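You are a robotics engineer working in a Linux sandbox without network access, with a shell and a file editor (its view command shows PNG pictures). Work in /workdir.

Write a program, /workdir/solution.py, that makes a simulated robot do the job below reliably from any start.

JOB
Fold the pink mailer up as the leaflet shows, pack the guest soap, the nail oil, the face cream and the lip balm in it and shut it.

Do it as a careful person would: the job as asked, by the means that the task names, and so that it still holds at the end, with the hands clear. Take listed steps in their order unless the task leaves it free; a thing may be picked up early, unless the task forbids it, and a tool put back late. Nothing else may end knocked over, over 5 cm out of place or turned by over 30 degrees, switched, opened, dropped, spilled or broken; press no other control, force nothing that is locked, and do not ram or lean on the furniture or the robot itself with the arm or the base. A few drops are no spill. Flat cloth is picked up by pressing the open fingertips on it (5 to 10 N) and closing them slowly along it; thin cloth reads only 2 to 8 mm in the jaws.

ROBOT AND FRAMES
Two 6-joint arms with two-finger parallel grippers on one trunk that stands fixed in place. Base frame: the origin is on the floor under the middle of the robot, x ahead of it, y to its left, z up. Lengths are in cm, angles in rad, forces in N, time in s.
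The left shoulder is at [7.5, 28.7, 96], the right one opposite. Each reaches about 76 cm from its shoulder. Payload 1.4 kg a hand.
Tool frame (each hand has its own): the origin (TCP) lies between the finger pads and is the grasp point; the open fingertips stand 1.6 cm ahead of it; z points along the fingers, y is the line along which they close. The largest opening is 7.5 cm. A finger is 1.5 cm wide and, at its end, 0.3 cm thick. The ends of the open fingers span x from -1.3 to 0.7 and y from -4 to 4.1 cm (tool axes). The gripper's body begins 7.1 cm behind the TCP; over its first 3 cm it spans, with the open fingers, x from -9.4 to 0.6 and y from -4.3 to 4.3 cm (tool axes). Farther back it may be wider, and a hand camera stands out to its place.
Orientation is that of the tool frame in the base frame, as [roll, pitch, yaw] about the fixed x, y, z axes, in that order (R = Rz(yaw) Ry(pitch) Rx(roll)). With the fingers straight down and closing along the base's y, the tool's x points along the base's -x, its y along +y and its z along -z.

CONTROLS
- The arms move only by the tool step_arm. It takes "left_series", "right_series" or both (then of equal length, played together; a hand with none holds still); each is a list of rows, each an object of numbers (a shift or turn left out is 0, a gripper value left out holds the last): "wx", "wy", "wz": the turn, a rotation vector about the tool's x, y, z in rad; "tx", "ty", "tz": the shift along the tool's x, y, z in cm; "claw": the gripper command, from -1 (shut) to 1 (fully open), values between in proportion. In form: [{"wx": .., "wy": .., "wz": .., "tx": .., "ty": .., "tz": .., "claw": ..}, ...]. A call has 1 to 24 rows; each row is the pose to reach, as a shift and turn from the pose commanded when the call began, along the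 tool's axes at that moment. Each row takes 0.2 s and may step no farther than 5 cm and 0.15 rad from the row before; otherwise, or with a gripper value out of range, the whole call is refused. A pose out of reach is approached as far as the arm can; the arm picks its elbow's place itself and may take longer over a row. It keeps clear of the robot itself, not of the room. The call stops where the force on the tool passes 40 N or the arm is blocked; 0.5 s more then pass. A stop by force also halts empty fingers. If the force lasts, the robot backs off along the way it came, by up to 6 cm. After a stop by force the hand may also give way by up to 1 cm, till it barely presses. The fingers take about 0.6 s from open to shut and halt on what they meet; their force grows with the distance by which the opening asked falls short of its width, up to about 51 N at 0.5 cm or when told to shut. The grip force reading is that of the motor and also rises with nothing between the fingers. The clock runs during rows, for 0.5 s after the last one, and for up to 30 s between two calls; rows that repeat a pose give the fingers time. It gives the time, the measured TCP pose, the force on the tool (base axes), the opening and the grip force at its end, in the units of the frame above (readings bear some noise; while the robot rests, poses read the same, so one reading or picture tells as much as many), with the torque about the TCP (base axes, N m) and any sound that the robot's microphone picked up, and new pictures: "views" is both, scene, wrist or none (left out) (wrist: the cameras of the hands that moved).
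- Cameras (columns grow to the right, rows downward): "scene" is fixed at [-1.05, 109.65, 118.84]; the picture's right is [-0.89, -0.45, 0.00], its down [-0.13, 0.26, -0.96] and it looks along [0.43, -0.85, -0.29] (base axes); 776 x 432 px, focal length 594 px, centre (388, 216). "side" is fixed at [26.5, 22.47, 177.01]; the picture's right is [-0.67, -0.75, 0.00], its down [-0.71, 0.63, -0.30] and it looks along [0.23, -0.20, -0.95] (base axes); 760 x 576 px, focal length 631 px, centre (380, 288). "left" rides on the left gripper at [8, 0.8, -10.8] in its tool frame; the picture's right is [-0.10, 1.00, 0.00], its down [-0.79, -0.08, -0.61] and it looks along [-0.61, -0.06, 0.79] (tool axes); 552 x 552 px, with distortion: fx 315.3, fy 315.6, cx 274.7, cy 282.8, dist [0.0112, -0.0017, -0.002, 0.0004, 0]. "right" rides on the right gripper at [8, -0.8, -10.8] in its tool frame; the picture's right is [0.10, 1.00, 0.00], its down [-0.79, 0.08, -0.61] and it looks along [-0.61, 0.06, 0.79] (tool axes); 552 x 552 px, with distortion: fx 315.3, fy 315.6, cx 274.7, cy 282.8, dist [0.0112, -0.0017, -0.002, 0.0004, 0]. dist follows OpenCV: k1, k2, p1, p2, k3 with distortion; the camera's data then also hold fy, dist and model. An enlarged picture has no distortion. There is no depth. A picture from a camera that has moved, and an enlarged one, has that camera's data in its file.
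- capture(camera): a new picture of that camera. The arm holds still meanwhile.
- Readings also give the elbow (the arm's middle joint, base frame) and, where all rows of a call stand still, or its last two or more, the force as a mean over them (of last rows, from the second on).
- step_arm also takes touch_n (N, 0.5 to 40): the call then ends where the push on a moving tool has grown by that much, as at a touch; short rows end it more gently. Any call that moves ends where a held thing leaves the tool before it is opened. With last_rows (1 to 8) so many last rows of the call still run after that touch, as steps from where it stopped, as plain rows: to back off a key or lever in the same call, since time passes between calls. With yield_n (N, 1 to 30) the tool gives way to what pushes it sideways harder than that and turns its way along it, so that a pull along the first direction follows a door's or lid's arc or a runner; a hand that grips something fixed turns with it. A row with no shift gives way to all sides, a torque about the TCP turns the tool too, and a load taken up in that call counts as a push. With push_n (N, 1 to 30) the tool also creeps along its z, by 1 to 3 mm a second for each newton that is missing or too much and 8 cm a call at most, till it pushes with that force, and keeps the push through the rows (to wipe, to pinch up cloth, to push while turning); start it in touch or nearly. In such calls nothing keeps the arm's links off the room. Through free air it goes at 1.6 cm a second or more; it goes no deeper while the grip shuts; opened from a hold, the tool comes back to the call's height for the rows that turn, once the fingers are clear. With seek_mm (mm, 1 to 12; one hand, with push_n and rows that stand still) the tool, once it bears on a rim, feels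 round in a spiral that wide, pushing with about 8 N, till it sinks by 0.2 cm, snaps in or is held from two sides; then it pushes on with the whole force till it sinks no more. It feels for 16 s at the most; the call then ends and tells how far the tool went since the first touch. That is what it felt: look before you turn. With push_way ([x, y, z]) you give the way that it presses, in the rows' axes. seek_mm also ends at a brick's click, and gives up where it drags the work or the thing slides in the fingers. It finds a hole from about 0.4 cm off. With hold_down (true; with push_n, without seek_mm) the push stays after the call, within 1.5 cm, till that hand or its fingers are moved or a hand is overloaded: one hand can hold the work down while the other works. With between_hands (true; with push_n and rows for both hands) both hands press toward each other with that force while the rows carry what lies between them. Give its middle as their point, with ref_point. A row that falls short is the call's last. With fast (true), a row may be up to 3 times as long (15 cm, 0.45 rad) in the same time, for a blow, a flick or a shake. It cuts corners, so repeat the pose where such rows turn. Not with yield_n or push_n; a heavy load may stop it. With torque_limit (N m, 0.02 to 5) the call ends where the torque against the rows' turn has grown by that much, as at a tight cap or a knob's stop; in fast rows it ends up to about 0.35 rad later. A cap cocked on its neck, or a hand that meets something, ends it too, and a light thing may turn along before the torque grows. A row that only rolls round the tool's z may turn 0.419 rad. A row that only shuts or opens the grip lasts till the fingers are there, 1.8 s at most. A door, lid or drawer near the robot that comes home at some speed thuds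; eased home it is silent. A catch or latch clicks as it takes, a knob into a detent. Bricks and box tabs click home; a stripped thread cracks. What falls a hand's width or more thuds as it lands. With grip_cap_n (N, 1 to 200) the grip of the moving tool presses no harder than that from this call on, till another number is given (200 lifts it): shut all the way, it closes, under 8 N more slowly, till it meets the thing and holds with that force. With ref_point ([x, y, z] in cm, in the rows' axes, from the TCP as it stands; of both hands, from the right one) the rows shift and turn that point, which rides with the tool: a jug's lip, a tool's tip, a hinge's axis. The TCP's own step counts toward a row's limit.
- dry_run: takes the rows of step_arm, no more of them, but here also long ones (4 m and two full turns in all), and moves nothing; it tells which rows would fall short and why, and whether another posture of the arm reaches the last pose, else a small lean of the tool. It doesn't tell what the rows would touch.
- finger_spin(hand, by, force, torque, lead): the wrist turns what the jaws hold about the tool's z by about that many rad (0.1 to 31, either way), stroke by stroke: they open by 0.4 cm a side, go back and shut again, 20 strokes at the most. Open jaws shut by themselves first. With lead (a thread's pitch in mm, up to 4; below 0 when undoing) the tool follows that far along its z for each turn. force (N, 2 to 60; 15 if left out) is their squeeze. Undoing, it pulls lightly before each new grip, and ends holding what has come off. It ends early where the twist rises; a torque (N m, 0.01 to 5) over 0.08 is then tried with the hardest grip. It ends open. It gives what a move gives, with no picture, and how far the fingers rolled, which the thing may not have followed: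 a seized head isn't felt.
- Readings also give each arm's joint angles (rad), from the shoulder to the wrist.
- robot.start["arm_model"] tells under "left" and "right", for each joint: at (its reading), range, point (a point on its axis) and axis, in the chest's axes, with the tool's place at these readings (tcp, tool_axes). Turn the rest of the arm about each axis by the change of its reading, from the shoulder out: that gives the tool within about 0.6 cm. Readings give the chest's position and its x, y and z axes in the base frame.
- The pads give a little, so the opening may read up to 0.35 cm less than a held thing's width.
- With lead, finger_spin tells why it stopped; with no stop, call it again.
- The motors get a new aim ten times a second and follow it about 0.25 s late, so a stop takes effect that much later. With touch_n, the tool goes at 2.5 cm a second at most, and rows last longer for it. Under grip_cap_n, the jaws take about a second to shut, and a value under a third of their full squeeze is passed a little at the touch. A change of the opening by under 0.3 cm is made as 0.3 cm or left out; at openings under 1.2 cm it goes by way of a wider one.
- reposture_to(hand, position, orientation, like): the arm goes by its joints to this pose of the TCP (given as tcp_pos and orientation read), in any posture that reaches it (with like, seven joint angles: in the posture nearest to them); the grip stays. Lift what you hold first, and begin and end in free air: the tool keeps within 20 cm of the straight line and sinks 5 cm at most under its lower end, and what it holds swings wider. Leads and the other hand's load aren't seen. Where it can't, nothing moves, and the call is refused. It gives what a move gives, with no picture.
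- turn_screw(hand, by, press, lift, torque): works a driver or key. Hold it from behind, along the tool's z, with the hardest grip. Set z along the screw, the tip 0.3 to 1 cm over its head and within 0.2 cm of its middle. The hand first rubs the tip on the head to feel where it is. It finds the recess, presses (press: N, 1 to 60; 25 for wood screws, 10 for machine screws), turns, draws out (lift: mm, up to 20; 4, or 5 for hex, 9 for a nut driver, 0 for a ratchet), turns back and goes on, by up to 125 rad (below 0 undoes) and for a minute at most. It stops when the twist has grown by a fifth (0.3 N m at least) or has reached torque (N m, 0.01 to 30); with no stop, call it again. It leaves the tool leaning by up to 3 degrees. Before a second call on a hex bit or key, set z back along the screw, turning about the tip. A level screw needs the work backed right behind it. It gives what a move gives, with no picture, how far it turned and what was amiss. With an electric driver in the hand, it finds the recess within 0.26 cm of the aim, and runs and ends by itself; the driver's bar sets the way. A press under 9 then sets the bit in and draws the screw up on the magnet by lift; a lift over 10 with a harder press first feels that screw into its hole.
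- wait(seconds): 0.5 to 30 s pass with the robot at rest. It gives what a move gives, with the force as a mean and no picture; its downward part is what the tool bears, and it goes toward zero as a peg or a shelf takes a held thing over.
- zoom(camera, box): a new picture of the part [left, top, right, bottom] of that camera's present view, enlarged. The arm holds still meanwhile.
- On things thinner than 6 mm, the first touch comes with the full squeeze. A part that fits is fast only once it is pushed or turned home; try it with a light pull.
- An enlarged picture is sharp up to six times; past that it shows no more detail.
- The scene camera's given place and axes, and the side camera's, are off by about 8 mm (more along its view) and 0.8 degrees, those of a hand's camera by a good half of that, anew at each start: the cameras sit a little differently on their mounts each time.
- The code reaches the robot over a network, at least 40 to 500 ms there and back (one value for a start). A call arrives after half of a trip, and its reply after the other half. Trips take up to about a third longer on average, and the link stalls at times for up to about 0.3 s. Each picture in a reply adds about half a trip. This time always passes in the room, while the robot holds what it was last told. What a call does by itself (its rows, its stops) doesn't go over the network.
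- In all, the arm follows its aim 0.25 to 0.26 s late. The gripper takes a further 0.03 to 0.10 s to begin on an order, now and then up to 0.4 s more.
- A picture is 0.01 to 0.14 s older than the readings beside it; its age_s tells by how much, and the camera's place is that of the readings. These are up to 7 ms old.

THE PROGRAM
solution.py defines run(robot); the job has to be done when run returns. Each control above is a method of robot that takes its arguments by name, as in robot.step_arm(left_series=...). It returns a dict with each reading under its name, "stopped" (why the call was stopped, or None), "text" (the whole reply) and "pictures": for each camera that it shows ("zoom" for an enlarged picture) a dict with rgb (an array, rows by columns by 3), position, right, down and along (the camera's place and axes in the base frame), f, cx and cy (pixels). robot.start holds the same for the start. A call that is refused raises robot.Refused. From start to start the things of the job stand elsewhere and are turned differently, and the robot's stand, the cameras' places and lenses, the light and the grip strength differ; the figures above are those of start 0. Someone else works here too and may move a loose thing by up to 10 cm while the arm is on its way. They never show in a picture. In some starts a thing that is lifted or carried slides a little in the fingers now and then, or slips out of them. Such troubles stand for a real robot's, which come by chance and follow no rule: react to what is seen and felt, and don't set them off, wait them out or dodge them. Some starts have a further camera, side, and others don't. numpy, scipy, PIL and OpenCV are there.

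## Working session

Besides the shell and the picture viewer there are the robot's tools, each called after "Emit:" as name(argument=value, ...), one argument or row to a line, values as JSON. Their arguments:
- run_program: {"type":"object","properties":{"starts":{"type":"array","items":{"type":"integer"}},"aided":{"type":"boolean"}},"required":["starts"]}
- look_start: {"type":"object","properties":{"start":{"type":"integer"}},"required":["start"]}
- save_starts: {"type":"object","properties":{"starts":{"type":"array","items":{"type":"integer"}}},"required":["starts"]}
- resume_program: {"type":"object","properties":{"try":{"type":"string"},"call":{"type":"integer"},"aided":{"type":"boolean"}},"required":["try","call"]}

Start 0 reads:
time_s: 0.0
left_tcp_pos: [25.82, 8.46, 99.1]
left_orientation: [-3.128, -0.002, 3.138]
left_wrist_force: [0.9, -0.4, 0.4]
left_torque: [-0.03, -0.02, 0.02]
left_opening: 7.5
left_finger_force: 0.2
left_joint angles: [0.721, 0.192, 0.0, 1.571, 1.37, 1.559, 0.717]
left_elbow: [11.3, 25.3, 121.9]
right_tcp_pos: [24.32, -48.52, 98.65]
right_orientation: [-3.129, -0.003, 3.137]
right_wrist_force: [-1.0, 0.5, 0.2]
right_torque: [0.04, 0.0, -0.03]
right_opening: 7.5
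right_finger_force: 0.1
right_joint angles: [-0.677, 0.075, 0.0, 1.723, 1.339, 1.581, -0.674]
right_elbow: [9.11, -32.48, 122.3]
chest position: [-0.02, 0.0, 96.0]
chest axes: [[1.0, 0.0, 0.0], [0.0, 1.0, 0.0], [0.0, 0.0, 1.0]]
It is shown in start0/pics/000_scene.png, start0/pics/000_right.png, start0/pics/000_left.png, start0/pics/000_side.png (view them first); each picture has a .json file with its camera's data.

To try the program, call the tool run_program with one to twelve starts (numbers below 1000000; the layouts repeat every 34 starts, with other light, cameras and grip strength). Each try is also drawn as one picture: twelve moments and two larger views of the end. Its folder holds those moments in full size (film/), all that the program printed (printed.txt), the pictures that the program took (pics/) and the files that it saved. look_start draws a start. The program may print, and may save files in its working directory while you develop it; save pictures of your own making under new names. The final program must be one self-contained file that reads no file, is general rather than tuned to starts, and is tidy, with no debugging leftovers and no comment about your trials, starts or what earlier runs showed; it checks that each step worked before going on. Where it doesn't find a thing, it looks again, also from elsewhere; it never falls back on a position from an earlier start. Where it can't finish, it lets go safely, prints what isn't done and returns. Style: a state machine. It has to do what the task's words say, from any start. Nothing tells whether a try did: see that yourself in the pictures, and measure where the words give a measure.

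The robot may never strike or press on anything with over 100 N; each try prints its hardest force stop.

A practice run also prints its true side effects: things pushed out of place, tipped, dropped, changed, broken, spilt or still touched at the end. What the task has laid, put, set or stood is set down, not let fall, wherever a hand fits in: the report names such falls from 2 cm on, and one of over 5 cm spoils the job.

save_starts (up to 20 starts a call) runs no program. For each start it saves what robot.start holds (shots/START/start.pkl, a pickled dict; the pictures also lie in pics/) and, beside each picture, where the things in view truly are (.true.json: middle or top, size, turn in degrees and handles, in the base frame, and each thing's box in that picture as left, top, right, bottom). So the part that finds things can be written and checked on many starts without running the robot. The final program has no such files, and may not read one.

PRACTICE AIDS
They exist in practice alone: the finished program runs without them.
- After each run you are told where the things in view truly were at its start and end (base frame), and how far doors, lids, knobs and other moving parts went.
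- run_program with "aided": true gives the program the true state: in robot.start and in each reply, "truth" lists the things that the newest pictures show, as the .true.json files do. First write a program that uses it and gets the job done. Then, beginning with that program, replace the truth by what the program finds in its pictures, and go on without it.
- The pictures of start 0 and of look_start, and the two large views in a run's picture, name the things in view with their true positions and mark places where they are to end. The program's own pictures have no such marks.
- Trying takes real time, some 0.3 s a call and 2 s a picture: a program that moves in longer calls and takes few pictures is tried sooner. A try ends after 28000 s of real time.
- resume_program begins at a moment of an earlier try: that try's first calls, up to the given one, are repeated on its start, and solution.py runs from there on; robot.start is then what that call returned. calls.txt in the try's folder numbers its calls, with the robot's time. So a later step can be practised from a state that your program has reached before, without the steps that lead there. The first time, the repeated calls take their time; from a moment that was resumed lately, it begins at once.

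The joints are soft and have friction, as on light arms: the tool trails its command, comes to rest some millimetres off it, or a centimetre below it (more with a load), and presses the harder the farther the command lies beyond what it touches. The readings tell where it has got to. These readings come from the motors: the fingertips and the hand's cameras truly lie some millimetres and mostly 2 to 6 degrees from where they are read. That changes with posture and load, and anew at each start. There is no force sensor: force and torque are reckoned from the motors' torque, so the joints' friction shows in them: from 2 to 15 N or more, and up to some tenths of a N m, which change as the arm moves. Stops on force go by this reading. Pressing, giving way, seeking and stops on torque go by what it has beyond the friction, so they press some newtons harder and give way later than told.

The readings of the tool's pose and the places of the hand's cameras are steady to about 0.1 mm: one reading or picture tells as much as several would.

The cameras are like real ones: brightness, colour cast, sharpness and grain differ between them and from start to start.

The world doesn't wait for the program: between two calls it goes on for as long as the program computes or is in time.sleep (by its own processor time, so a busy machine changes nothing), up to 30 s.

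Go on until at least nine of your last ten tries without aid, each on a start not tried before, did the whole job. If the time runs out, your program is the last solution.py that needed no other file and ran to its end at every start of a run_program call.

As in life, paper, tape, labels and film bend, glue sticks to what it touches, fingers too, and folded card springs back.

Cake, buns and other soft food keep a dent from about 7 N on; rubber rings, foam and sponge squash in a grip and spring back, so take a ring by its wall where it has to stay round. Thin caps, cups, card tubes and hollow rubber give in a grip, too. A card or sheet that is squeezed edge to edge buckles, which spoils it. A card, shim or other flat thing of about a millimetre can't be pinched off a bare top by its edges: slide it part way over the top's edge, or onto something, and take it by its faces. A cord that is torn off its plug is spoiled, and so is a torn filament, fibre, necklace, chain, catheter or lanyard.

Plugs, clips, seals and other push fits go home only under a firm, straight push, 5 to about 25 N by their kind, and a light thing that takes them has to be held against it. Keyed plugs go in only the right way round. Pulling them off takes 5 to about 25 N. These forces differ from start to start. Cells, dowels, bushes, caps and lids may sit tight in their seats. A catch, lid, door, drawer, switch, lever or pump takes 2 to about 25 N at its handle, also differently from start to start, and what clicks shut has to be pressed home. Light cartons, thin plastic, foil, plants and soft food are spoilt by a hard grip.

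```bash
cd /workdir; ls -laR . | head -50; cat start0/pics/*.json; nproc; free -g
```

```text
.:
total 16
drwxr-xr-x  4 agent agent 4096 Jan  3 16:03 .
drwxr-xr-x 22 root  root  4096 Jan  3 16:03 ..
drwxr-xr-x  2 agent agent 4096 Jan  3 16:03 pics
drwxr-xr-x  3 agent agent 4096 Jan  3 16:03 start0

./pics:
total 8
drwxr-xr-x 2 agent agent 4096 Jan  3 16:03 .
drwxr-xr-x 4 agent agent 4096 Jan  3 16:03 ..

./start0:
total 12
drwxr-xr-x 3 agent agent 4096 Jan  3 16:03 .
drwxr-xr-x 4 agent agent 4096 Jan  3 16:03 ..
drwxr-xr-x 2 agent agent 4096 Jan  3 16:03 pics

./start0/pics:
total 1812
drwxr-xr-x 2 agent agent   4096 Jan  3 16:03 .
drwxr-xr-x 3 agent agent   4096 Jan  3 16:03 ..
-rw-r--r-- 1 agent agent    275 Jan  1  1970 000_left.json
-rw-r--r-- 1 agent agent 405471 Jan  1  1970 000_left.png
-rw-r--r-- 1 agent agent    276 Jan  1  1970 000_right.json
-rw-r--r-- 1 agent agent 335085 Jan  1  1970 000_right.png
-rw-r--r-- 1 agent agent    197 Jan  1  1970 000_scene.json
-rw-r--r-- 1 agent agent 492019 Jan  1  1970 000_scene.png
-rw-r--r-- 1 agent agent    196 Jan  1  1970 000_side.json
-rw-r--r-- 1 agent agent 592613 Jan  1  1970 000_side.png
{"position": [17.83, 9.51, 109.91], "right": [0.1001, 0.9948, -0.0154], "down": [0.7885, -0.0699, 0.6111], "along": [0.6068, -0.0733, -0.7915], "f": 315.3, "cx": 274.7, "cy": 282.8, "fy": 315.6, "dist": [0.0112, -0.0017, -0.002, 0.0004, 0], "model": "radial", "age_s": 0.114}{"position": [16.35, -49.24, 109.42], "right": [-0.0928, 0.9956, -0.0116], "down": [0.7899, 0.0807, 0.6079], "along": [0.6062, 0.0472, -0.7939], "f": 315.3, "cx": 274.7, "cy": 282.8, "fy": 315.6, "dist": [0.0112, -0.0017, -0.002, 0.0004, 0], "model": "radial", "age_s": 0.132}{"position": [-1.05, 109.65, 118.84], "right": [-0.8908, -0.4544, 0.0], "down": [-0.1319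, 0.2586, -0.9569], "along": [0.4349, -0.8524, -0.2903], "f": 593.5, "cx": 388.0, "cy": 216.0, "age_s": 0.11}{"position": [26.5, 22.47, 177.01], "right": [-0.6655, -0.7464, 0.0], "down": [-0.7115, 0.6344, -0.3023], "along": [0.2256, -0.2012, -0.9532], "f": 631.0, "cx": 380.0, "cy": 288.0, "age_s": 0.111}2
               total        used        free      shared  buff/cache   available
Mem:               3           0           3           0           0           3
Swap:              0           0           0
```

View /workdir/start0/pics/000_scene.png

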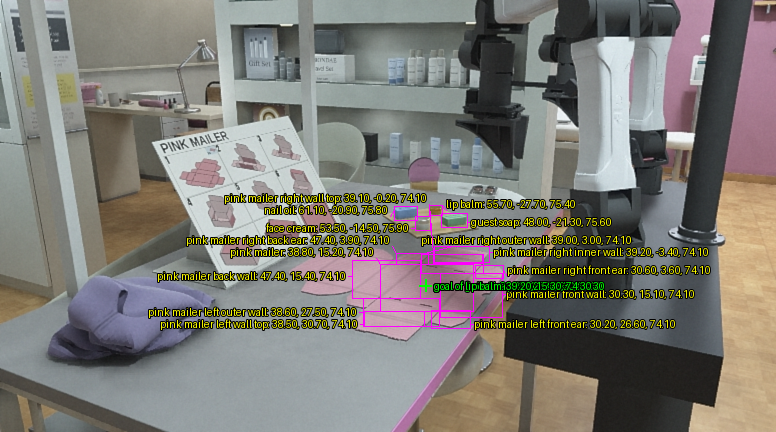

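View /workdir/start0/pics/000_side.png

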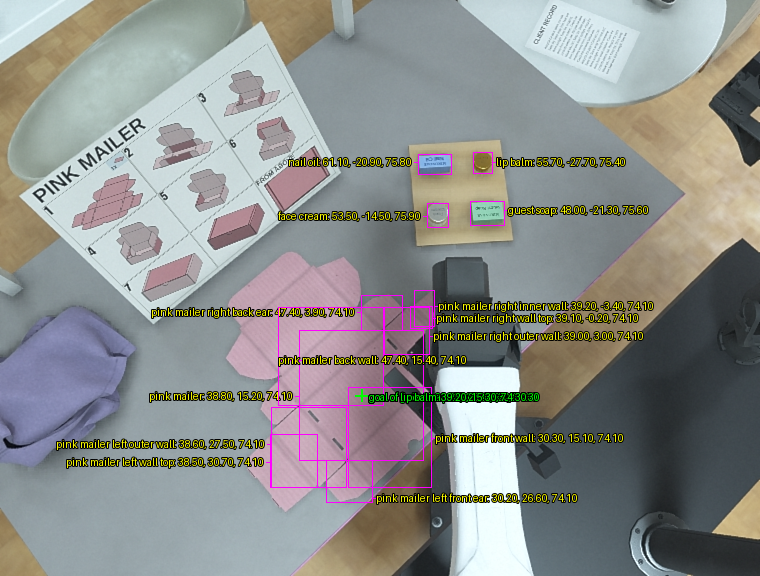

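View /workdir/start0/pics/000_left.png

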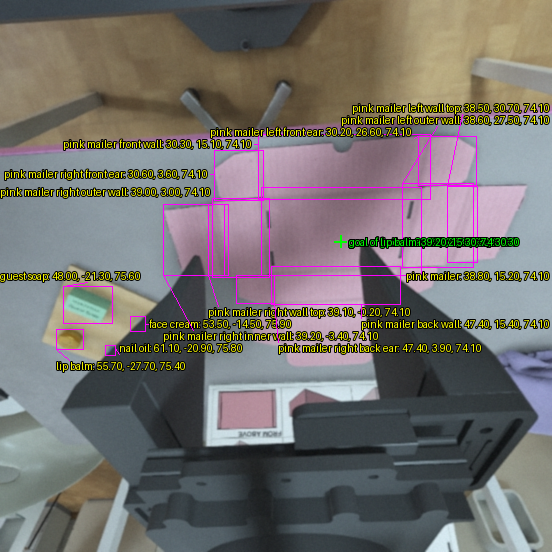

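View /workdir/start0/pics/000_right.png

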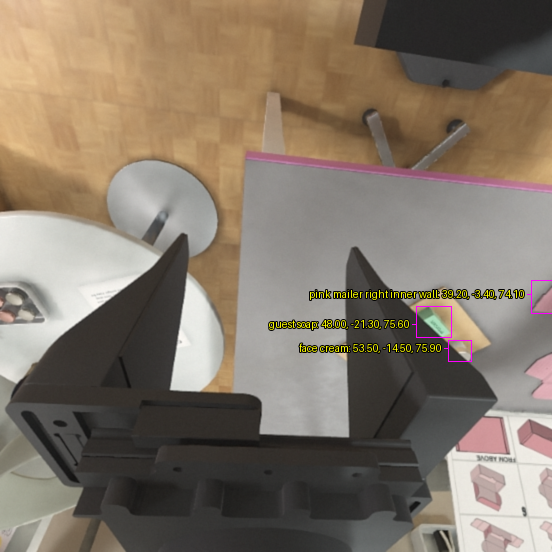

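Emit:
save_starts(
  starts=[0,1,2,3,4,5,6,7,8,9,10,11,12,13,14,15,16,17,18,19],
)

```text
shots/0: start.pkl, pics/000_scene.true.json, pics/000_right.true.json, pics/000_left.true.json, pics/000_side.true.json
shots/1: start.pkl, pics/000_scene.true.json, pics/000_right.true.json, pics/000_left.true.json, pics/000_side.true.json
shots/2: start.pkl, pics/000_scene.true.json, pics/000_right.true.json, pics/000_left.true.json, pics/000_side.true.json
shots/3: start.pkl, pics/000_scene.true.json, pics/000_right.true.json, pics/000_left.true.json, pics/000_side.true.json
shots/4: start.pkl, pics/000_scene.true.json, pics/000_right.true.json, pics/000_left.true.json, pics/000_side.true.json
shots/5: start.pkl, pics/000_scene.true.json, pics/000_right.true.json, pics/000_left.true.json, pics/000_side.true.json
shots/6: start.pkl, pics/000_scene.true.json, pics/000_right.true.json, pics/000_left.true.json, pics/000_side.true.json
shots/7: start.pkl, pics/000_scene.true.json, pics/000_right.true.json, pics/000_left.true.json, pics/000_side.true.json
shots/8: start.pkl, pics/000_scene.true.json, pics/000_right.true.json, pics/000_left.true.json, pics/000_side.true.json
shots/9: start.pkl, pics/000_scene.true.json, pics/000_right.true.json, pics/000_left.true.json, pics/000_side.true.json
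shots/10: start.pkl, pics/000_scene.true.json, pics/000_right.true.json, pics/000_left.true.json, pics/000_side.true.json
shots/11: start.pkl, pics/000_scene.true.json, pics/000_right.true.json, pics/000_left.true.json, pics/000_side.true.json
shots/12: start.pkl, pics/000_scene.true.json, pics/000_right.true.json, pics/000_left.true.json, pics/000_side.true.json
shots/13: start.pkl, pics/000_scene.true.json, pics/000_right.true.json, pics/000_left.true.json, pics/000_side.true.json
shots/14: start.pkl, pics/000_scene.true.json, pics/000_right.true.json, pics/000_left.true.json, pics/000_side.true.json
shots/15: start.pkl, pics/000_scene.true.json, pics/000_right.true.json, pics/000_left.true.json, pics/000_side.true.json
shots/16: start.pkl, pics/000_scene.true.json, pics/000_right.true.json, pics/000_left.true.json, pics/000_side.true.json
shots/17: start.pkl, pics/000_scene.true.json, pics/000_right.true.json, pics/000_left.true.json, pics/000_side.true.json
shots/18: start.pkl, pics/000_scene.true.json, pics/000_right.true.json, pics/000_left.true.json, pics/000_side.true.json
shots/19: start.pkl, pics/000_scene.true.json, pics/000_right.true.json, pics/000_left.true.json, pics/000_side.true.json
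```

```bash
cd /workdir; cat > solution.py <<'EOF'
import numpy as np, pickle
from PIL import Image
def run(robot):
    s = robot.start
    for k,v in s.items():
        if k not in ('pictures',):
            print(k, v)
    r = robot.zoom(camera='side', box=[10,10,350,330])
    print(r['text'])
    r = robot.zoom(camera='side', box=[50,140,180,250])
    r = robot.zoom(camera='side', box=[120,90,250,200])
    r = robot.zoom(camera='side', box=[190,40,320,150])
    r = robot.zoom(camera='side', box=[90,200,220,310])
    r = robot.zoom(camera='side', box=[160,150,290,260])
    r = robot.zoom(camera='side', box=[220,100,350,220])
    r = robot.zoom(camera='side', box=[210,240,480,520])
    r = robot.zoom(camera='scene', box=[140,100,370,300])
    r = robot.zoom(camera='left', box=[150,110,540,400])
    print({k:(v if k!='pictures' else None) for k,v in r.items()})
EOF
```

```text
(no output)
```

Emit:
run_program(
  starts=[0],
  aided=true,
)

```text
start 0: the program ran to its end; ended at 2 s after 10 calls; force stops 0; side effects: none; picture: runs/002_start0/film.png
truly, at the start (base frame, cm): pink mailer middle [38.8, 15.2, 74.1], turned -89.0 degrees; guest soap middle [48.0, -21.3, 75.6], turned 52.0 degrees; pink mailer inside top [39.2, 15.3, 74.3], turned -89.0 degrees; nail oil middle [61.1, -20.9, 75.8], turned 52.0 degrees; face cream middle [53.5, -14.5, 75.9], turned 52.0 degrees; lip balm middle [55.7, -27.7, 75.4], turned 52.0 degrees; pink mailer right front ear middle [30.6, 3.6, 74.1], turned to -0.0 degrees (shut 90.0, open 0.0); pink mailer front wall middle [30.3, 15.1, 74.1], turned to 0.0 degrees (shut 90.0, open 0.0); pink mailer right outer wall middle [39.0, 3.0, 74.1], turned to -0.0 degrees (shut 90.0, open 0.0); pink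 mailer right wall top middle [39.1, -0.2, 74.1], turned to 0.0 degrees (shut 90.0, open 0.0); pink mailer right inner wall middle [39.2, -3.4, 74.1], turned to 0.0 degrees (shut 90.0, open 0.0); pink mailer left front ear middle [30.2, 26.6, 74.1], turned to -0.0 degrees (shut 90.0, open 0.0); pink mailer right back ear middle [47.4, 3.9, 74.1], turned to 0.0 degrees (shut 90.0, open 0.0); pink mailer back wall middle [47.4, 15.4, 74.1], turned to -0.0 degrees (shut 90.0, open 0.0); pink mailer left outer wall middle [38.6, 27.5, 74.1], turned to -0.0 degrees (shut 90.0, open 0.0); pink mailer left wall top middle [38.5, 30.7, 74.1], turned to 0.0 degrees (shut 90.0, open 0.0)
truly, at the end (base frame, cm): pink mailer middle [38.8, 15.2, 74.1], turned -89.0 degrees; guest soap middle [48.0, -21.3, 75.6], turned 52.0 degrees; pink mailer inside top [39.2, 15.3, 74.3], turned -89.0 degrees; nail oil middle [61.1, -20.9, 75.8], turned 52.0 degrees; face cream middle [53.5, -14.5, 75.9], turned 52.0 degrees; lip balm middle [55.7, -27.7, 75.4], turned 52.0 degrees; pink mailer right front ear middle [30.6, 3.6, 74.1], turned to -0.0 degrees (shut 90.0, open 0.0); pink mailer front wall middle [30.3, 15.1, 74.1], turned to 0.0 degrees (shut 90.0, open 0.0); pink mailer right outer wall middle [39.0, 3.0, 74.1], turned to -0.0 degrees (shut 90.0, open 0.0); pink mailer right wall top middle [39.1, -0.2, 74.1], turned to 0.0 degrees (shut 90.0, open 0.0); pink mailer right inner wall middle [39.2, -3.4, 74.1], turned to 0.0 degrees (shut 90.0, open 0.0); pink mailer left front ear middle [30.2, 26.6, 74.1], turned to -0.0 degrees (shut 90.0, open 0.0); pink mailer right back ear middle [47.4, 3.9, 74.1], turned to 0.0 degrees (shut 90.0, open 0.0); pink mailer back wall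 middle [47.4, 15.4, 74.1], turned to -0.0 degrees (shut 90.0, open 0.0); pink mailer left outer wall middle [38.6, 27.5, 74.1], turned to -0.0 degrees (shut 90.0, open 0.0); pink mailer left wall top middle [38.5, 30.7, 74.1], turned to 0.0 degrees (shut 90.0, open 0.0)
truly, parts that move: pink mailer right front ear turns from 90 (shut) to 0 (open) degrees: -0 at the start, -0 to -0 on the way, -0 at the end; pink mailer front wall turns from 90 (shut) to 0 (open) degrees: 0 at the start, 0 to 0 on the way, 0 at the end; pink mailer right outer wall turns from 90 (shut) to 0 (open) degrees: -0 at the start, -0 to -0 on the way, -0 at the end; pink mailer right wall top turns from 90 (shut) to 0 (open) degrees: 0 at the start, 0 to 0 on the way, 0 at the end; pink mailer right inner wall turns from 90 (shut) to 0 (open) degrees: 0 at the start, 0 to 0 on the way, 0 at the end; pink mailer left front ear turns from 90 (shut) to 0 (open) degrees: -0 at the start, -0 to -0 on the way, -0 at the end; pink mailer right back ear turns from 90 (shut) to 0 (open) degrees: 0 at the start, 0 to 0 on the way, 0 at the end; pink mailer back wall turns from 90 (shut) to 0 (open) degrees: -0 at the start, -0 to -0 on the way, -0 at the end
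': 52.0, 'tilt': 0, 'foot_top_z': [74.6, 76.6]}, {'name': 'pink mailer inside', 'top': [39.2, 15.3, 74.3], 'size': [14.2, 8.6], 'yaw': -89.0}, {'name': 'nail oil', 'centre': [61.1, -20.9, 75.8], 'size': [5.6, 2.4, 2.4], 'yaw': 52.0, 'tilt': 0, 'foot_top_z': [74.6, 77.0]}, {'name': 'face cream', 'centre': [53.5, -14.5, 75.9], 'size': [3.6, 3.6, 2.6], 'yaw': 52.0, 'tilt': 0, 'foot_top_z': [74.6, 77.2]}, {'name': 'lip balm', 'centre': [55.7, -27.7, 75.4], 'size': [3.4, 3.4, 1.7], 'yaw': 52.0, 'tilt': 0, 'foot_top_z': [74.6, 76.3]}, {'name': 'pink mailer right front ear', 'centre': [30.6, 3.6, 74.1], 'handles': [[31.0, 1.7, 74.1]], 'moves': 'turns', 'axis': [-1.0, -0.02, 0.0], 'pivot': [30.4, 6.1, 74.1], 'now': -0.0, 'shut_open': [90.0, 0.0]}, {'name': 'pink mailer front wall', 'centre': [30.3, 15.1, 74.1], 'moves': 'turns', 'axis': [-0.02, 1.0, 0.0], 'pivot': [33.2, 15.1, 74.1], 'now': 0.0, 'shut_open': [90.0, 0.0]}, {'name': 'pink mailer right outer wall', 'centre': [39.0, 3.0, 74.1], 'moves': 'turns', 'axis': [-1.0, -0.02, 0.0], 'pivot': [39.0, 5.9, 74.1], 'now': -0.0, 'shut_open': [90.0, 0.0]}, {'name': 'pink mailer right wall top', 'centre': [39.1, -0.2, 74.1], 'moves': 'turns', 'axis': [-1.0, -0.02, 0.0], 'pivot': [39.1, 0.1, 74.1], 'now': 0.0, 'shut_open': [90.0, 0.0]}, {'name': 'pink mailer right inner wall', 'centre': [39.2, -3.4, 74.1], 'handles': [[39.2, -5.5, 74.1]], 'moves': 'turns', 'axis': [-1.0, -0.02, 0.0], 'pivot': [39.1, -0.6, 74.1], 'now': 0.0, 'shut_open': [90.0, 0.0]}, {'name': 'pink mailer left front ear', 'centre': [30.2, 26.6, 74.1], 'handles': [[30.5, 28.5, 74.1]], 'moves': 'turns', 'axis': [1.0, 0.02, 0.0], 'pivot': [30.0, 24.1, 74.1], 'now': -0.0, 'shut_open': [90.0, 0.0]}, {'name': 'pink mailer right back ear', 'centre': [47.4, 3.9, 74.1], 'handles':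 [[47.1, 2.0, 74.1]], 'moves': 'turns', 'axis': [-1.0, -0.02, 0.0], 'pivot': [47.6, 6.4, 74.1], 'now': 0.0, 'shut_open': [90.0, 0.0]}, {'name': 'pink mailer back wall', 'centre': [47.4, 15.4, 74.1], 'moves': 'turns', 'axis': [0.02, -1.0, 0.0], 'pivot': [44.5, 15.4, 74.1], 'now': -0.0, 'shut_open': [90.0, 0.0]}, {'name': 'pink mailer left outer wall', 'centre': [38.6, 27.5, 74.1], 'moves': 'turns', 'axis': [1.0, 0.02, 0.0], 'pivot': [38.6, 24.6, 74.1], 'now': -0.0, 'shut_open': [90.0, 0.0]}, {'name': 'pink mailer left wall top', 'centre': [38.5, 30.7, 74.1], 'moves': 'turns', 'axis': [1.0, 0.02, 0.0], 'pivot': [38.5, 30.4, 74.1], 'now': 0.0, 'shut_open': [90.0, 0.0]}], 'pictures': None}
```

```bash
cd /workdir; ls -R runs | head -60; head -c 9000 runs/002_start0/printed.txt; cat runs/002_start0/calls.txt
```

```text
runs:
002_start0

runs/002_start0:
calls.txt
film
film.png
pics
printed.txt
solution.py

runs/002_start0/film:
00_0s.png
01_0s.png
02_0s.png
03_0s.png
04_0s.png
05_0s.png
06_2s.png
07_2s.png
08_2s.png
09_2s.png
10_2s.png
11_2s.png

runs/002_start0/pics:
000_left.json
000_left.png
000_right.json
000_right.png
000_scene.json
000_scene.png
000_side.json
000_side.png
001_zoom.json
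001_zoom.png
002_zoom.json
002_zoom.png
003_zoom.json
003_zoom.png
004_zoom.json
004_zoom.png
005_zoom.json
005_zoom.png
006_zoom.json
006_zoom.png
007_zoom.json
007_zoom.png
008_zoom.json
008_zoom.png
009_zoom.json
009_zoom.png
010_zoom.json
010_zoom.png
stopped None
text time_s: 0.0
left_tcp_pos: [25.82, 8.46, 99.1]
left_orientation: [-3.128, -0.002, 3.138]
left_wrist_force: [0.9, -0.4, 0.4]
left_torque: [-0.03, -0.02, 0.02]
left_opening: 7.5
left_finger_force: 0.2
left_joint angles: [0.721, 0.192, 0.0, 1.571, 1.37, 1.559, 0.717]
left_elbow: [11.3, 25.3, 121.9]
right_tcp_pos: [24.32, -48.52, 98.65]
right_orientation: [-3.129, -0.003, 3.137]
right_wrist_force: [-1.0, 0.5, 0.2]
right_torque: [0.04, 0.0, -0.03]
right_opening: 7.5
right_finger_force: 0.1
right_joint angles: [-0.677, 0.075, 0.0, 1.723, 1.339, 1.581, -0.674]
right_elbow: [9.11, -32.48, 122.3]
chest position: [-0.02, 0.0, 96.0]
chest axes: [[1.0, 0.0, 0.0], [0.0, 1.0, 0.0], [0.0, 0.0, 1.0]]
time_s 0.0
left_tcp_pos [25.82, 8.46, 99.1]
left_orientation [-3.128, -0.002, 3.138]
left_wrist_force [0.9, -0.4, 0.4]
left_torque [-0.03, -0.02, 0.02]
left_opening 7.5
left_finger_force 0.2
left_joint angles [0.721, 0.192, 0.0, 1.571, 1.37, 1.559, 0.717]
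left_elbow [11.3, 25.3, 121.9]
right_tcp_pos [24.32, -48.52, 98.65]
right_orientation [-3.129, -0.003, 3.137]
right_wrist_force [-1.0, 0.5, 0.2]
right_torque [0.04, 0.0, -0.03]
right_opening 7.5
right_finger_force 0.1
right_joint angles [-0.677, 0.075, 0.0, 1.723, 1.339, 1.581, -0.674]
right_elbow [9.11, -32.48, 122.3]
chest position [-0.02, 0.0, 96.0]
chest axes [[1.0, 0.0, 0.0], [0.0, 1.0, 0.0], [0.0, 0.0, 1.0]]
truth [{'name': 'pink mailer', 'centre': [38.8, 15.2, 74.1], 'size': [18.6, 11.3, 0.3], 'yaw': -89.0, 'tilt': 0, 'foot_top_z': [74.0, 74.3]}, {'name': 'guest soap', 'centre': [48.0, -21.3, 75.6], 'size': [5.4, 3.4, 2.0], 'yaw': 52.0, 'tilt': 0, 'foot_top_z': [74.6, 76.6]}, {'name': 'pink mailer inside', 'top': [39.2, 15.3, 74.3], 'size': [14.2, 8.6], 'yaw': -89.0}, {'name': 'nail oil', 'centre': [61.1, -20.9, 75.8], 'size': [5.6, 2.4, 2.4], 'yaw': 52.0, 'tilt': 0, 'foot_top_z': [74.6, 77.0]}, {'name': 'face cream', 'centre': [53.5, -14.5, 75.9], 'size': [3.6, 3.6, 2.6], 'yaw': 52.0, 'tilt': 0, 'foot_top_z': [74.6, 77.2]}, {'name': 'lip balm', 'centre': [55.7, -27.7, 75.4], 'size': [3.4, 3.4, 1.7], 'yaw': 52.0, 'tilt': 0, 'foot_top_z': [74.6, 76.3]}, {'name': 'pink mailer right front ear', 'centre': [30.6, 3.6, 74.1], 'handles': [[31.0, 1.7, 74.1]], 'moves': 'turns', 'axis': [-1.0, -0.02, 0.0], 'pivot': [30.4, 6.1, 74.1], 'now': -0.0, 'shut_open': [90.0, 0.0]}, {'name': 'pink mailer front wall', 'centre': [30.3, 15.1, 74.1], 'moves': 'turns', 'axis': [-0.02, 1.0, 0.0], 'pivot': [33.2, 15.1, 74.1], 'now': 0.0, 'shut_open': [90.0, 0.0]}, {'name': 'pink mailer right outer wall', 'centre': [39.0, 3.0, 74.1], 'moves': 'turns', 'axis': [-1.0, -0.02, 0.0], 'pivot': [39.0, 5.9, 74.1], 'now': -0.0, 'shut_open': [90.0, 0.0]}, {'name': 'pink mailer right wall top', 'centre':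 [39.1, -0.2, 74.1], 'moves': 'turns', 'axis': [-1.0, -0.02, 0.0], 'pivot': [39.1, 0.1, 74.1], 'now': 0.0, 'shut_open': [90.0, 0.0]}, {'name': 'pink mailer right inner wall', 'centre': [39.2, -3.4, 74.1], 'handles': [[39.2, -5.5, 74.1]], 'moves': 'turns', 'axis': [-1.0, -0.02, 0.0], 'pivot': [39.1, -0.6, 74.1], 'now': 0.0, 'shut_open': [90.0, 0.0]}, {'name': 'pink mailer left front ear', 'centre': [30.2, 26.6, 74.1], 'handles': [[30.5, 28.5, 74.1]], 'moves': 'turns', 'axis': [1.0, 0.02, 0.0], 'pivot': [30.0, 24.1, 74.1], 'now': -0.0, 'shut_open': [90.0, 0.0]}, {'name': 'pink mailer right back ear', 'centre': [47.4, 3.9, 74.1], 'handles': [[47.1, 2.0, 74.1]], 'moves': 'turns', 'axis': [-1.0, -0.02, 0.0], 'pivot': [47.6, 6.4, 74.1], 'now': 0.0, 'shut_open': [90.0, 0.0]}, {'name': 'pink mailer back wall', 'centre': [47.4, 15.4, 74.1], 'moves': 'turns', 'axis': [0.02, -1.0, 0.0], 'pivot': [44.5, 15.4, 74.1], 'now': -0.0, 'shut_open': [90.0, 0.0]}, {'name': 'pink mailer left outer wall', 'centre': [38.6, 27.5, 74.1], 'moves': 'turns', 'axis': [1.0, 0.02, 0.0], 'pivot': [38.6, 24.6, 74.1], 'now': -0.0, 'shut_open': [90.0, 0.0]}, {'name': 'pink mailer left wall top', 'centre': [38.5, 30.7, 74.1], 'moves': 'turns', 'axis': [1.0, 0.02, 0.0], 'pivot': [38.5, 30.4, 74.1], 'now': 0.0, 'shut_open': [90.0, 0.0]}]
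arm_model {'left': {'at': [0.72082, 0.19251, 0.0, 1.57062, 1.37078, 1.55823, 0.71785], 'range': [[-2.58309, 3.01942], [-1.53589, 2.05949], [0.0, 0.0], [0.03491, 3.05433], [-1.53589, 1.53589], [0.03491, 3.10669], [-2.05949, 2.05949]], 'point': [[6.0, 30.0, -4.09], [7.5, 28.68, 0.0], [7.5, 28.68, 0.0], [11.29, 25.35, 25.91], [30.22, 8.72, 27.12], [33.24, 6.07, 19.75], [30.26, 8.63, 16.19]], 'axis': [[0.0, 0.0, -1.0], [0.66, 0.7513, 0.0], [0.0, 0.0, 0.0], [0.66, 0.7513, 0.0], [0.66, 0.7513, 0.0], [0.7513, -0.6599, 0.0078], [0.0024, 0.0146, 0.9999]], 'slides': [False, False, False, False, False, False, False], 'tcp': [25.83, 8.45, 3.1], 'tool_axes': [[-1.0, 0.003, 0.0024], [0.0029, 0.9999, -0.0146], [-0.0024, -0.0146, -0.9999]]}, 'right': {'at': [-0.67806, 0.07557, 0.0, 1.72247, 1.33937, 1.58214, -0.67335], 'range': [[-2.58309, 3.01942], [-1.53589, 2.05949], [0.0, 0.0], [0.03491, 3.05433], [-1.53589, 1.53589], [0.03491, 3.10669], [-2.05949, 2.05949]], 'point': [[6.0, -30.0, -4.09], [7.56, -31.25, 0.0], [7.56, -31.25, 0.0], [9.11, -32.5, 26.32], [28.75, -48.32, 26.65], [31.85, -50.82, 19.27], [28.76, -48.38, 15.72]], 'axis': [[0.0, 0.0, 1.0], [0.6273, 0.7788, 0.0], [0.0, 0.0, 0.0], [0.6273, 0.7788, 0.0], [0.6273, 0.7788, 0.0], [-0.7788, 0.6273, -0.0041], [-0.0039, -0.0114, -0.9999]], 'slides': [False, False, False, False, False, False, False], 'tcp': [24.31, -48.51, 2.64], 'tool_axes': [[-1.0, 0.0048, 0.0038], [0.0047, 0.9999, -0.0114], [-0.0039, -0.0114, -0.9999]]}}
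1.80 times; it has an f, cx and cy of its own
{'stopped': None, 'text': '1.42 times; it has an f, cx and cy of its own', '1.42 times; it has an f, cx and cy of its own': '', 'truth': [{'name': 'pink mailer', 'centre': [38.8, 15.2, 74.1], 'size': [18.6, 11.3, 0.3], 'yaw': -89.0, 'tilt': 0, 'foot_top_z': [74.0, 74.3]}, {'name': 'guest soap', 'centre': [48.0, -21.3, 75.6], 'size': [5.4, 3.4, 2.0], 'yaw': 52.0, 'tilt': 0, 'foot_top_z': [74.6, 76.6]}, {'name': 'pink mailer inside', 'top': [39.2, 15.3, 74.3], 'size': [14.2, 8.6], 'yaw': -89.0}, {'name': 'nail oil', 'centre': [61.1, -20.9, 75.8], 'size': [5.6, 2.4, 2.4], 'yaw': 52.0, 'tilt': 0, 'foot_top_z': [74.6, 77.0]}, {'name': 'face cream', 'centre': [53.5, -14.5, 75.9], 'size': [3.6, 3.6, 2.6], 'yaw': 52.0, 'tilt': 0, 'foot_top_z': [74.6, 77.2]}, {'name': 'lip balm', 'centre': [55.7, -27.7, 75.4], 'size': [3.4, 3.4, 1.7], 'yaw': 52.0, 'tilt': 0, 'foot_top_z': [74.6, 76.3]}, {'name': 'pink mailer right front ear', 'centre': [30.6, 3.6, 74.1], 'handles': [[31.0, 1.7, 74.1]], 'moves': 'turns', 'axis': [-1.0, -0.02, 0.0], 'pivot': [30.4, 6.1, 74.1], 'now': -0.0, 'shut_open': [90.0, 0.0]}, {'name': 'pink mailer front wall', 'centre': [30.3, 15.1, 74.1], 'moves': 'turns', 'axis': [-0.02, 1.0, 0.0], 'pivot': [33.2, 15.1, 74.1], 'now': 0.0, 'shut_open': [90.0, 0.0]}, {'name': 'pink mailer right outer wall', 'centre': [39.0, 3.0, 74.1], 'moves': 'turns', 'axis': [-1.0, -0.02, 0.0], 'pivot': [39.0, 5.9, 74.1], 'now': -0.0, 'shut_open': [90.0, 0.0]}, {'name': 'pink mailer right wall top', 'centre': [39.1, -0.2, 74.1], 'moves': 'turns', 'axis': [-1.0, -0.02, 0.0], 'pivot': [39.1, 0.1, 74.1], 'now': 0.0, 'shut_open': [90.0, 0.0]}, {'name': 'pink mailer right inner wall', 'centre': [39.2, -3.4, 74.1], 'handles': [[39.2, -5.5, 74.1]], 'moves':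 'turns', 'axis': [-1.0, -0.02, 0.0], 'pivot': [39.1, -0.6, 74.1], 'now': 0.0, 'shut_open': [90.0, 0.0]}, {'name': 'pink mailer left front ear', 'centre': [30.2, 26.6, 74.1], 'handles': [[30.5, 28.5, 74.1]], 'moves': 'turns', 'axis': [1.0, 0.02, 0.0], 'pivot': [30.0, 24.1, 74.1], 'now': -0.0, 'shut_open': [90.0, 0.0]}, {'name': 'pink mailer right back ear', 'centre': [47.4, 3.9, 74.1], 'handles': [[47.1, 2.0, 74.1]], 'moves': 'turns', 'axis': [-1.0, -0.02, 0.0], 'pivot': [47.6, 6.4, 74.1], 'now': 0.0, 'shut_open': [90.0, 0.0]}, {'name': 'pink mailer back wall', 'centre': [47.4, 15.4, 74.1], 'moves': 'turns', 'axis': [0.02, -1.0, 0.0], 'pivot': [44.5, 15.4, 74.1], 'now': -0.0, 'shut_open': [90.0, 0.0]}, {'name': 'pink mailer left outer wall', 'centre': [38.6, 27.5, 74.1], 'moves': 'turns', 'axis': [1.0, 0.02, 0.0], 'pivot': [38.6, 24.6, 74.1], 'now': -0.0, 'shut_open': [90.0, 0.0]}, {'name': 'pink mailer left wall top', 'centre': [38.5, 30.7, 74.1], 'moves': 'turns', 'axis': [1.0, 0.02, 0.0], 'pivot': [38.5, 30.4, 74.1], 'now': 0.0, 'shut_open': [90.0, 0.0]}], 'pictures': None}
1 0.1 s zoom
2 0.2 s zoom
3 0.4 s zoom
4 0.5 s zoom
5 0.7 s zoom
6 0.8 s zoom
7 1.0 s zoom
8 1.1 s zoom
9 1.3 s zoom
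10 1.4 s zoom
```

View /workdir/runs/002_start0/pics/001_zoom.png

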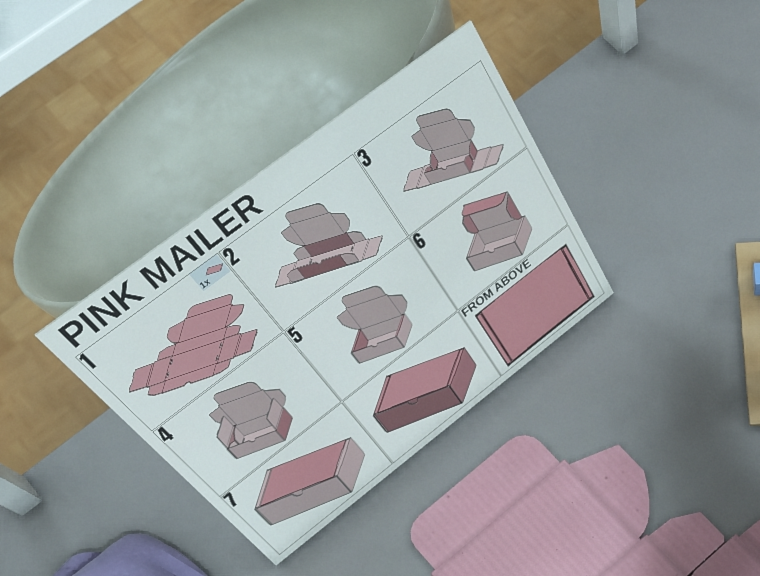

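View /workdir/runs/002_start0/pics/008_zoom.png

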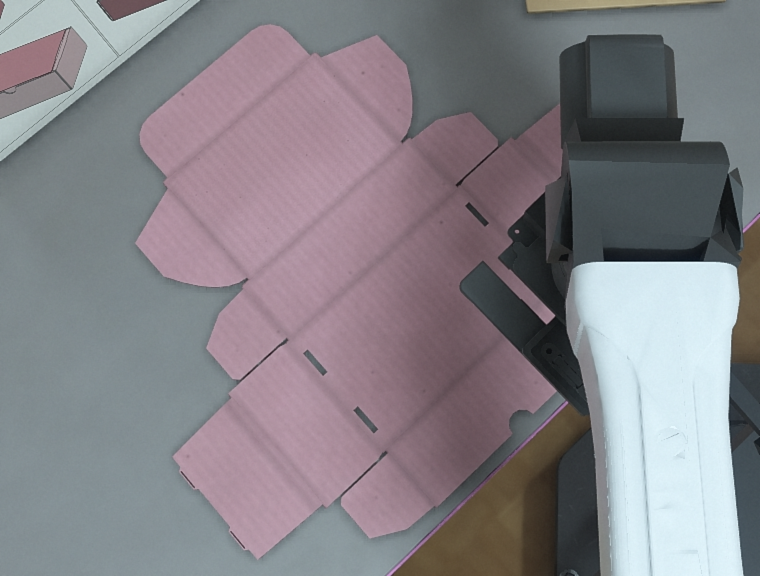

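View /workdir/runs/002_start0/pics/009_zoom.png

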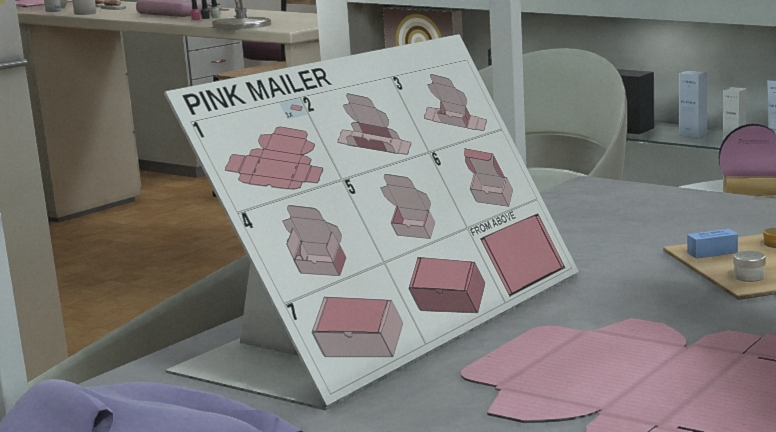

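View /workdir/runs/002_start0/pics/010_zoom.png

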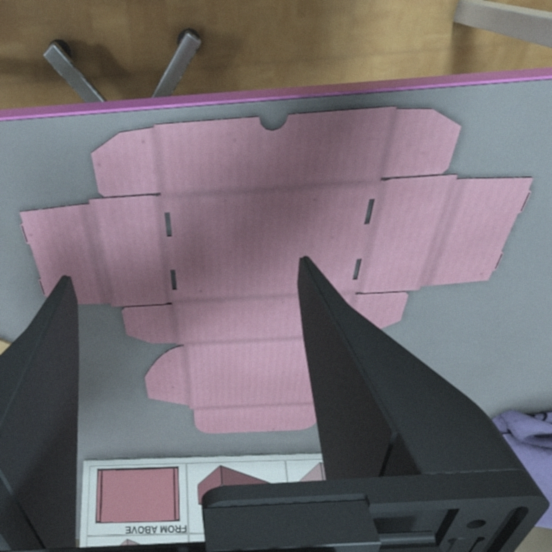

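```bash
cd /workdir; python3 -c "
from PIL import Image
ims=[Image.open(f'runs/002_start0/pics/00{i}_zoom.png') for i in range(2,8)]
print([i.size for i in ims])
W=Image.new('RGB',(760*2,576*3))
for k,i in enumerate(ims): W.paste(i.rotate(-35,resample=Image.BICUBIC),((k%2)*760,(k//2)*576))
W.save('pics/leaf.png')
"; python3 -c "import mujoco" ; pip list 2>/dev/null | head -80
```

```text
[(760, 576), (760, 576), (760, 576), (760, 576), (760, 576), (760, 576)]
```

View /workdir/pics/leaf.png

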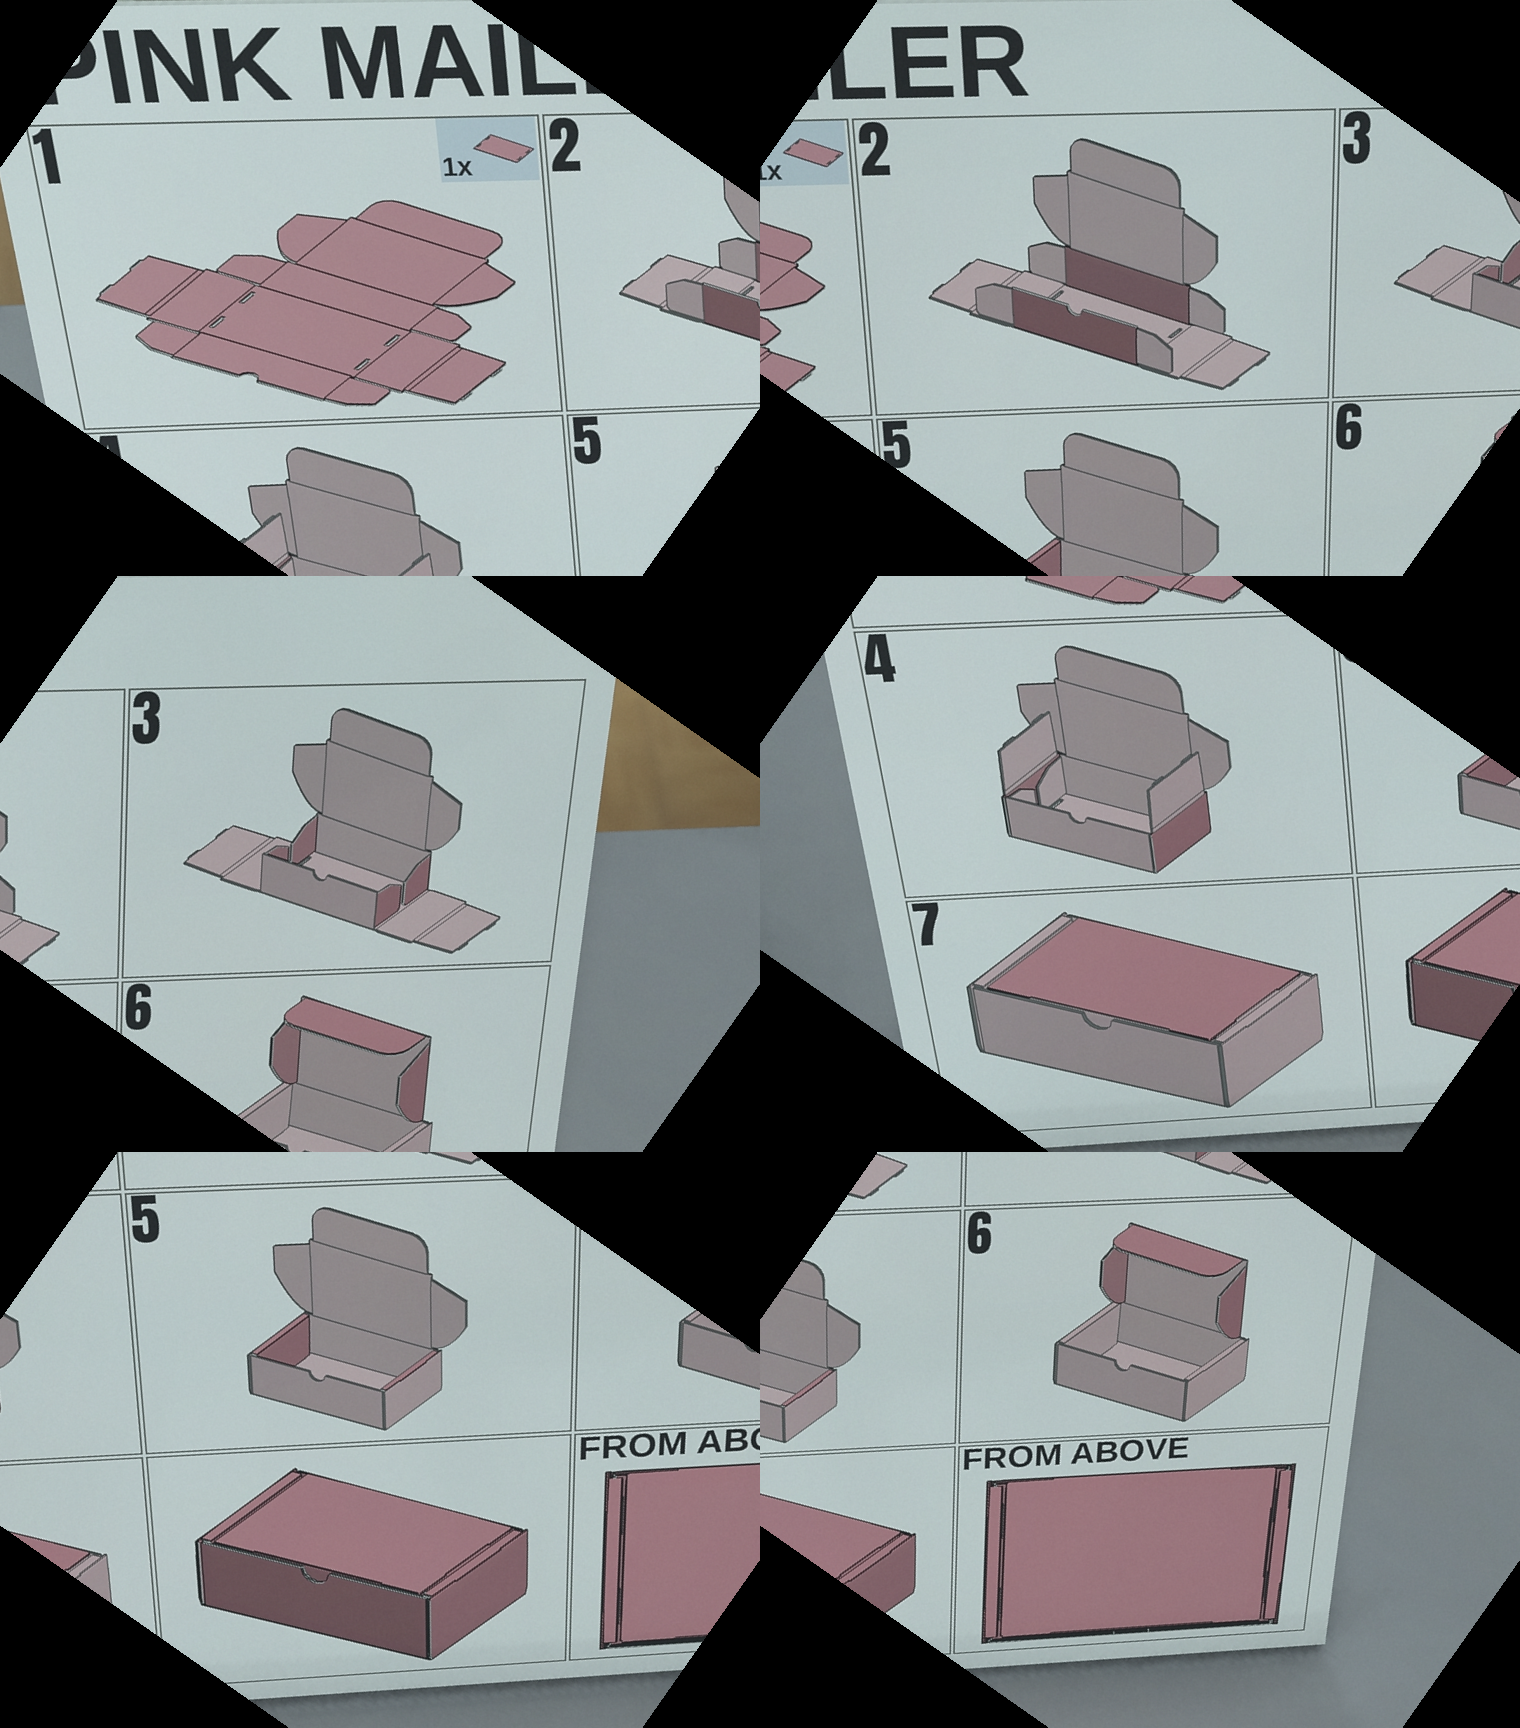

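Emit:
save_starts(
  starts=[20,21,22],
)

```text
shots/20: start.pkl, pics/000_scene.true.json, pics/000_right.true.json, pics/000_left.true.json, pics/000_side.true.json
shots/21: start.pkl, pics/000_scene.true.json, pics/000_right.true.json, pics/000_left.true.json, pics/000_side.true.json
shots/22: start.pkl, pics/000_scene.true.json, pics/000_right.true.json, pics/000_left.true.json, pics/000_side.true.json
```

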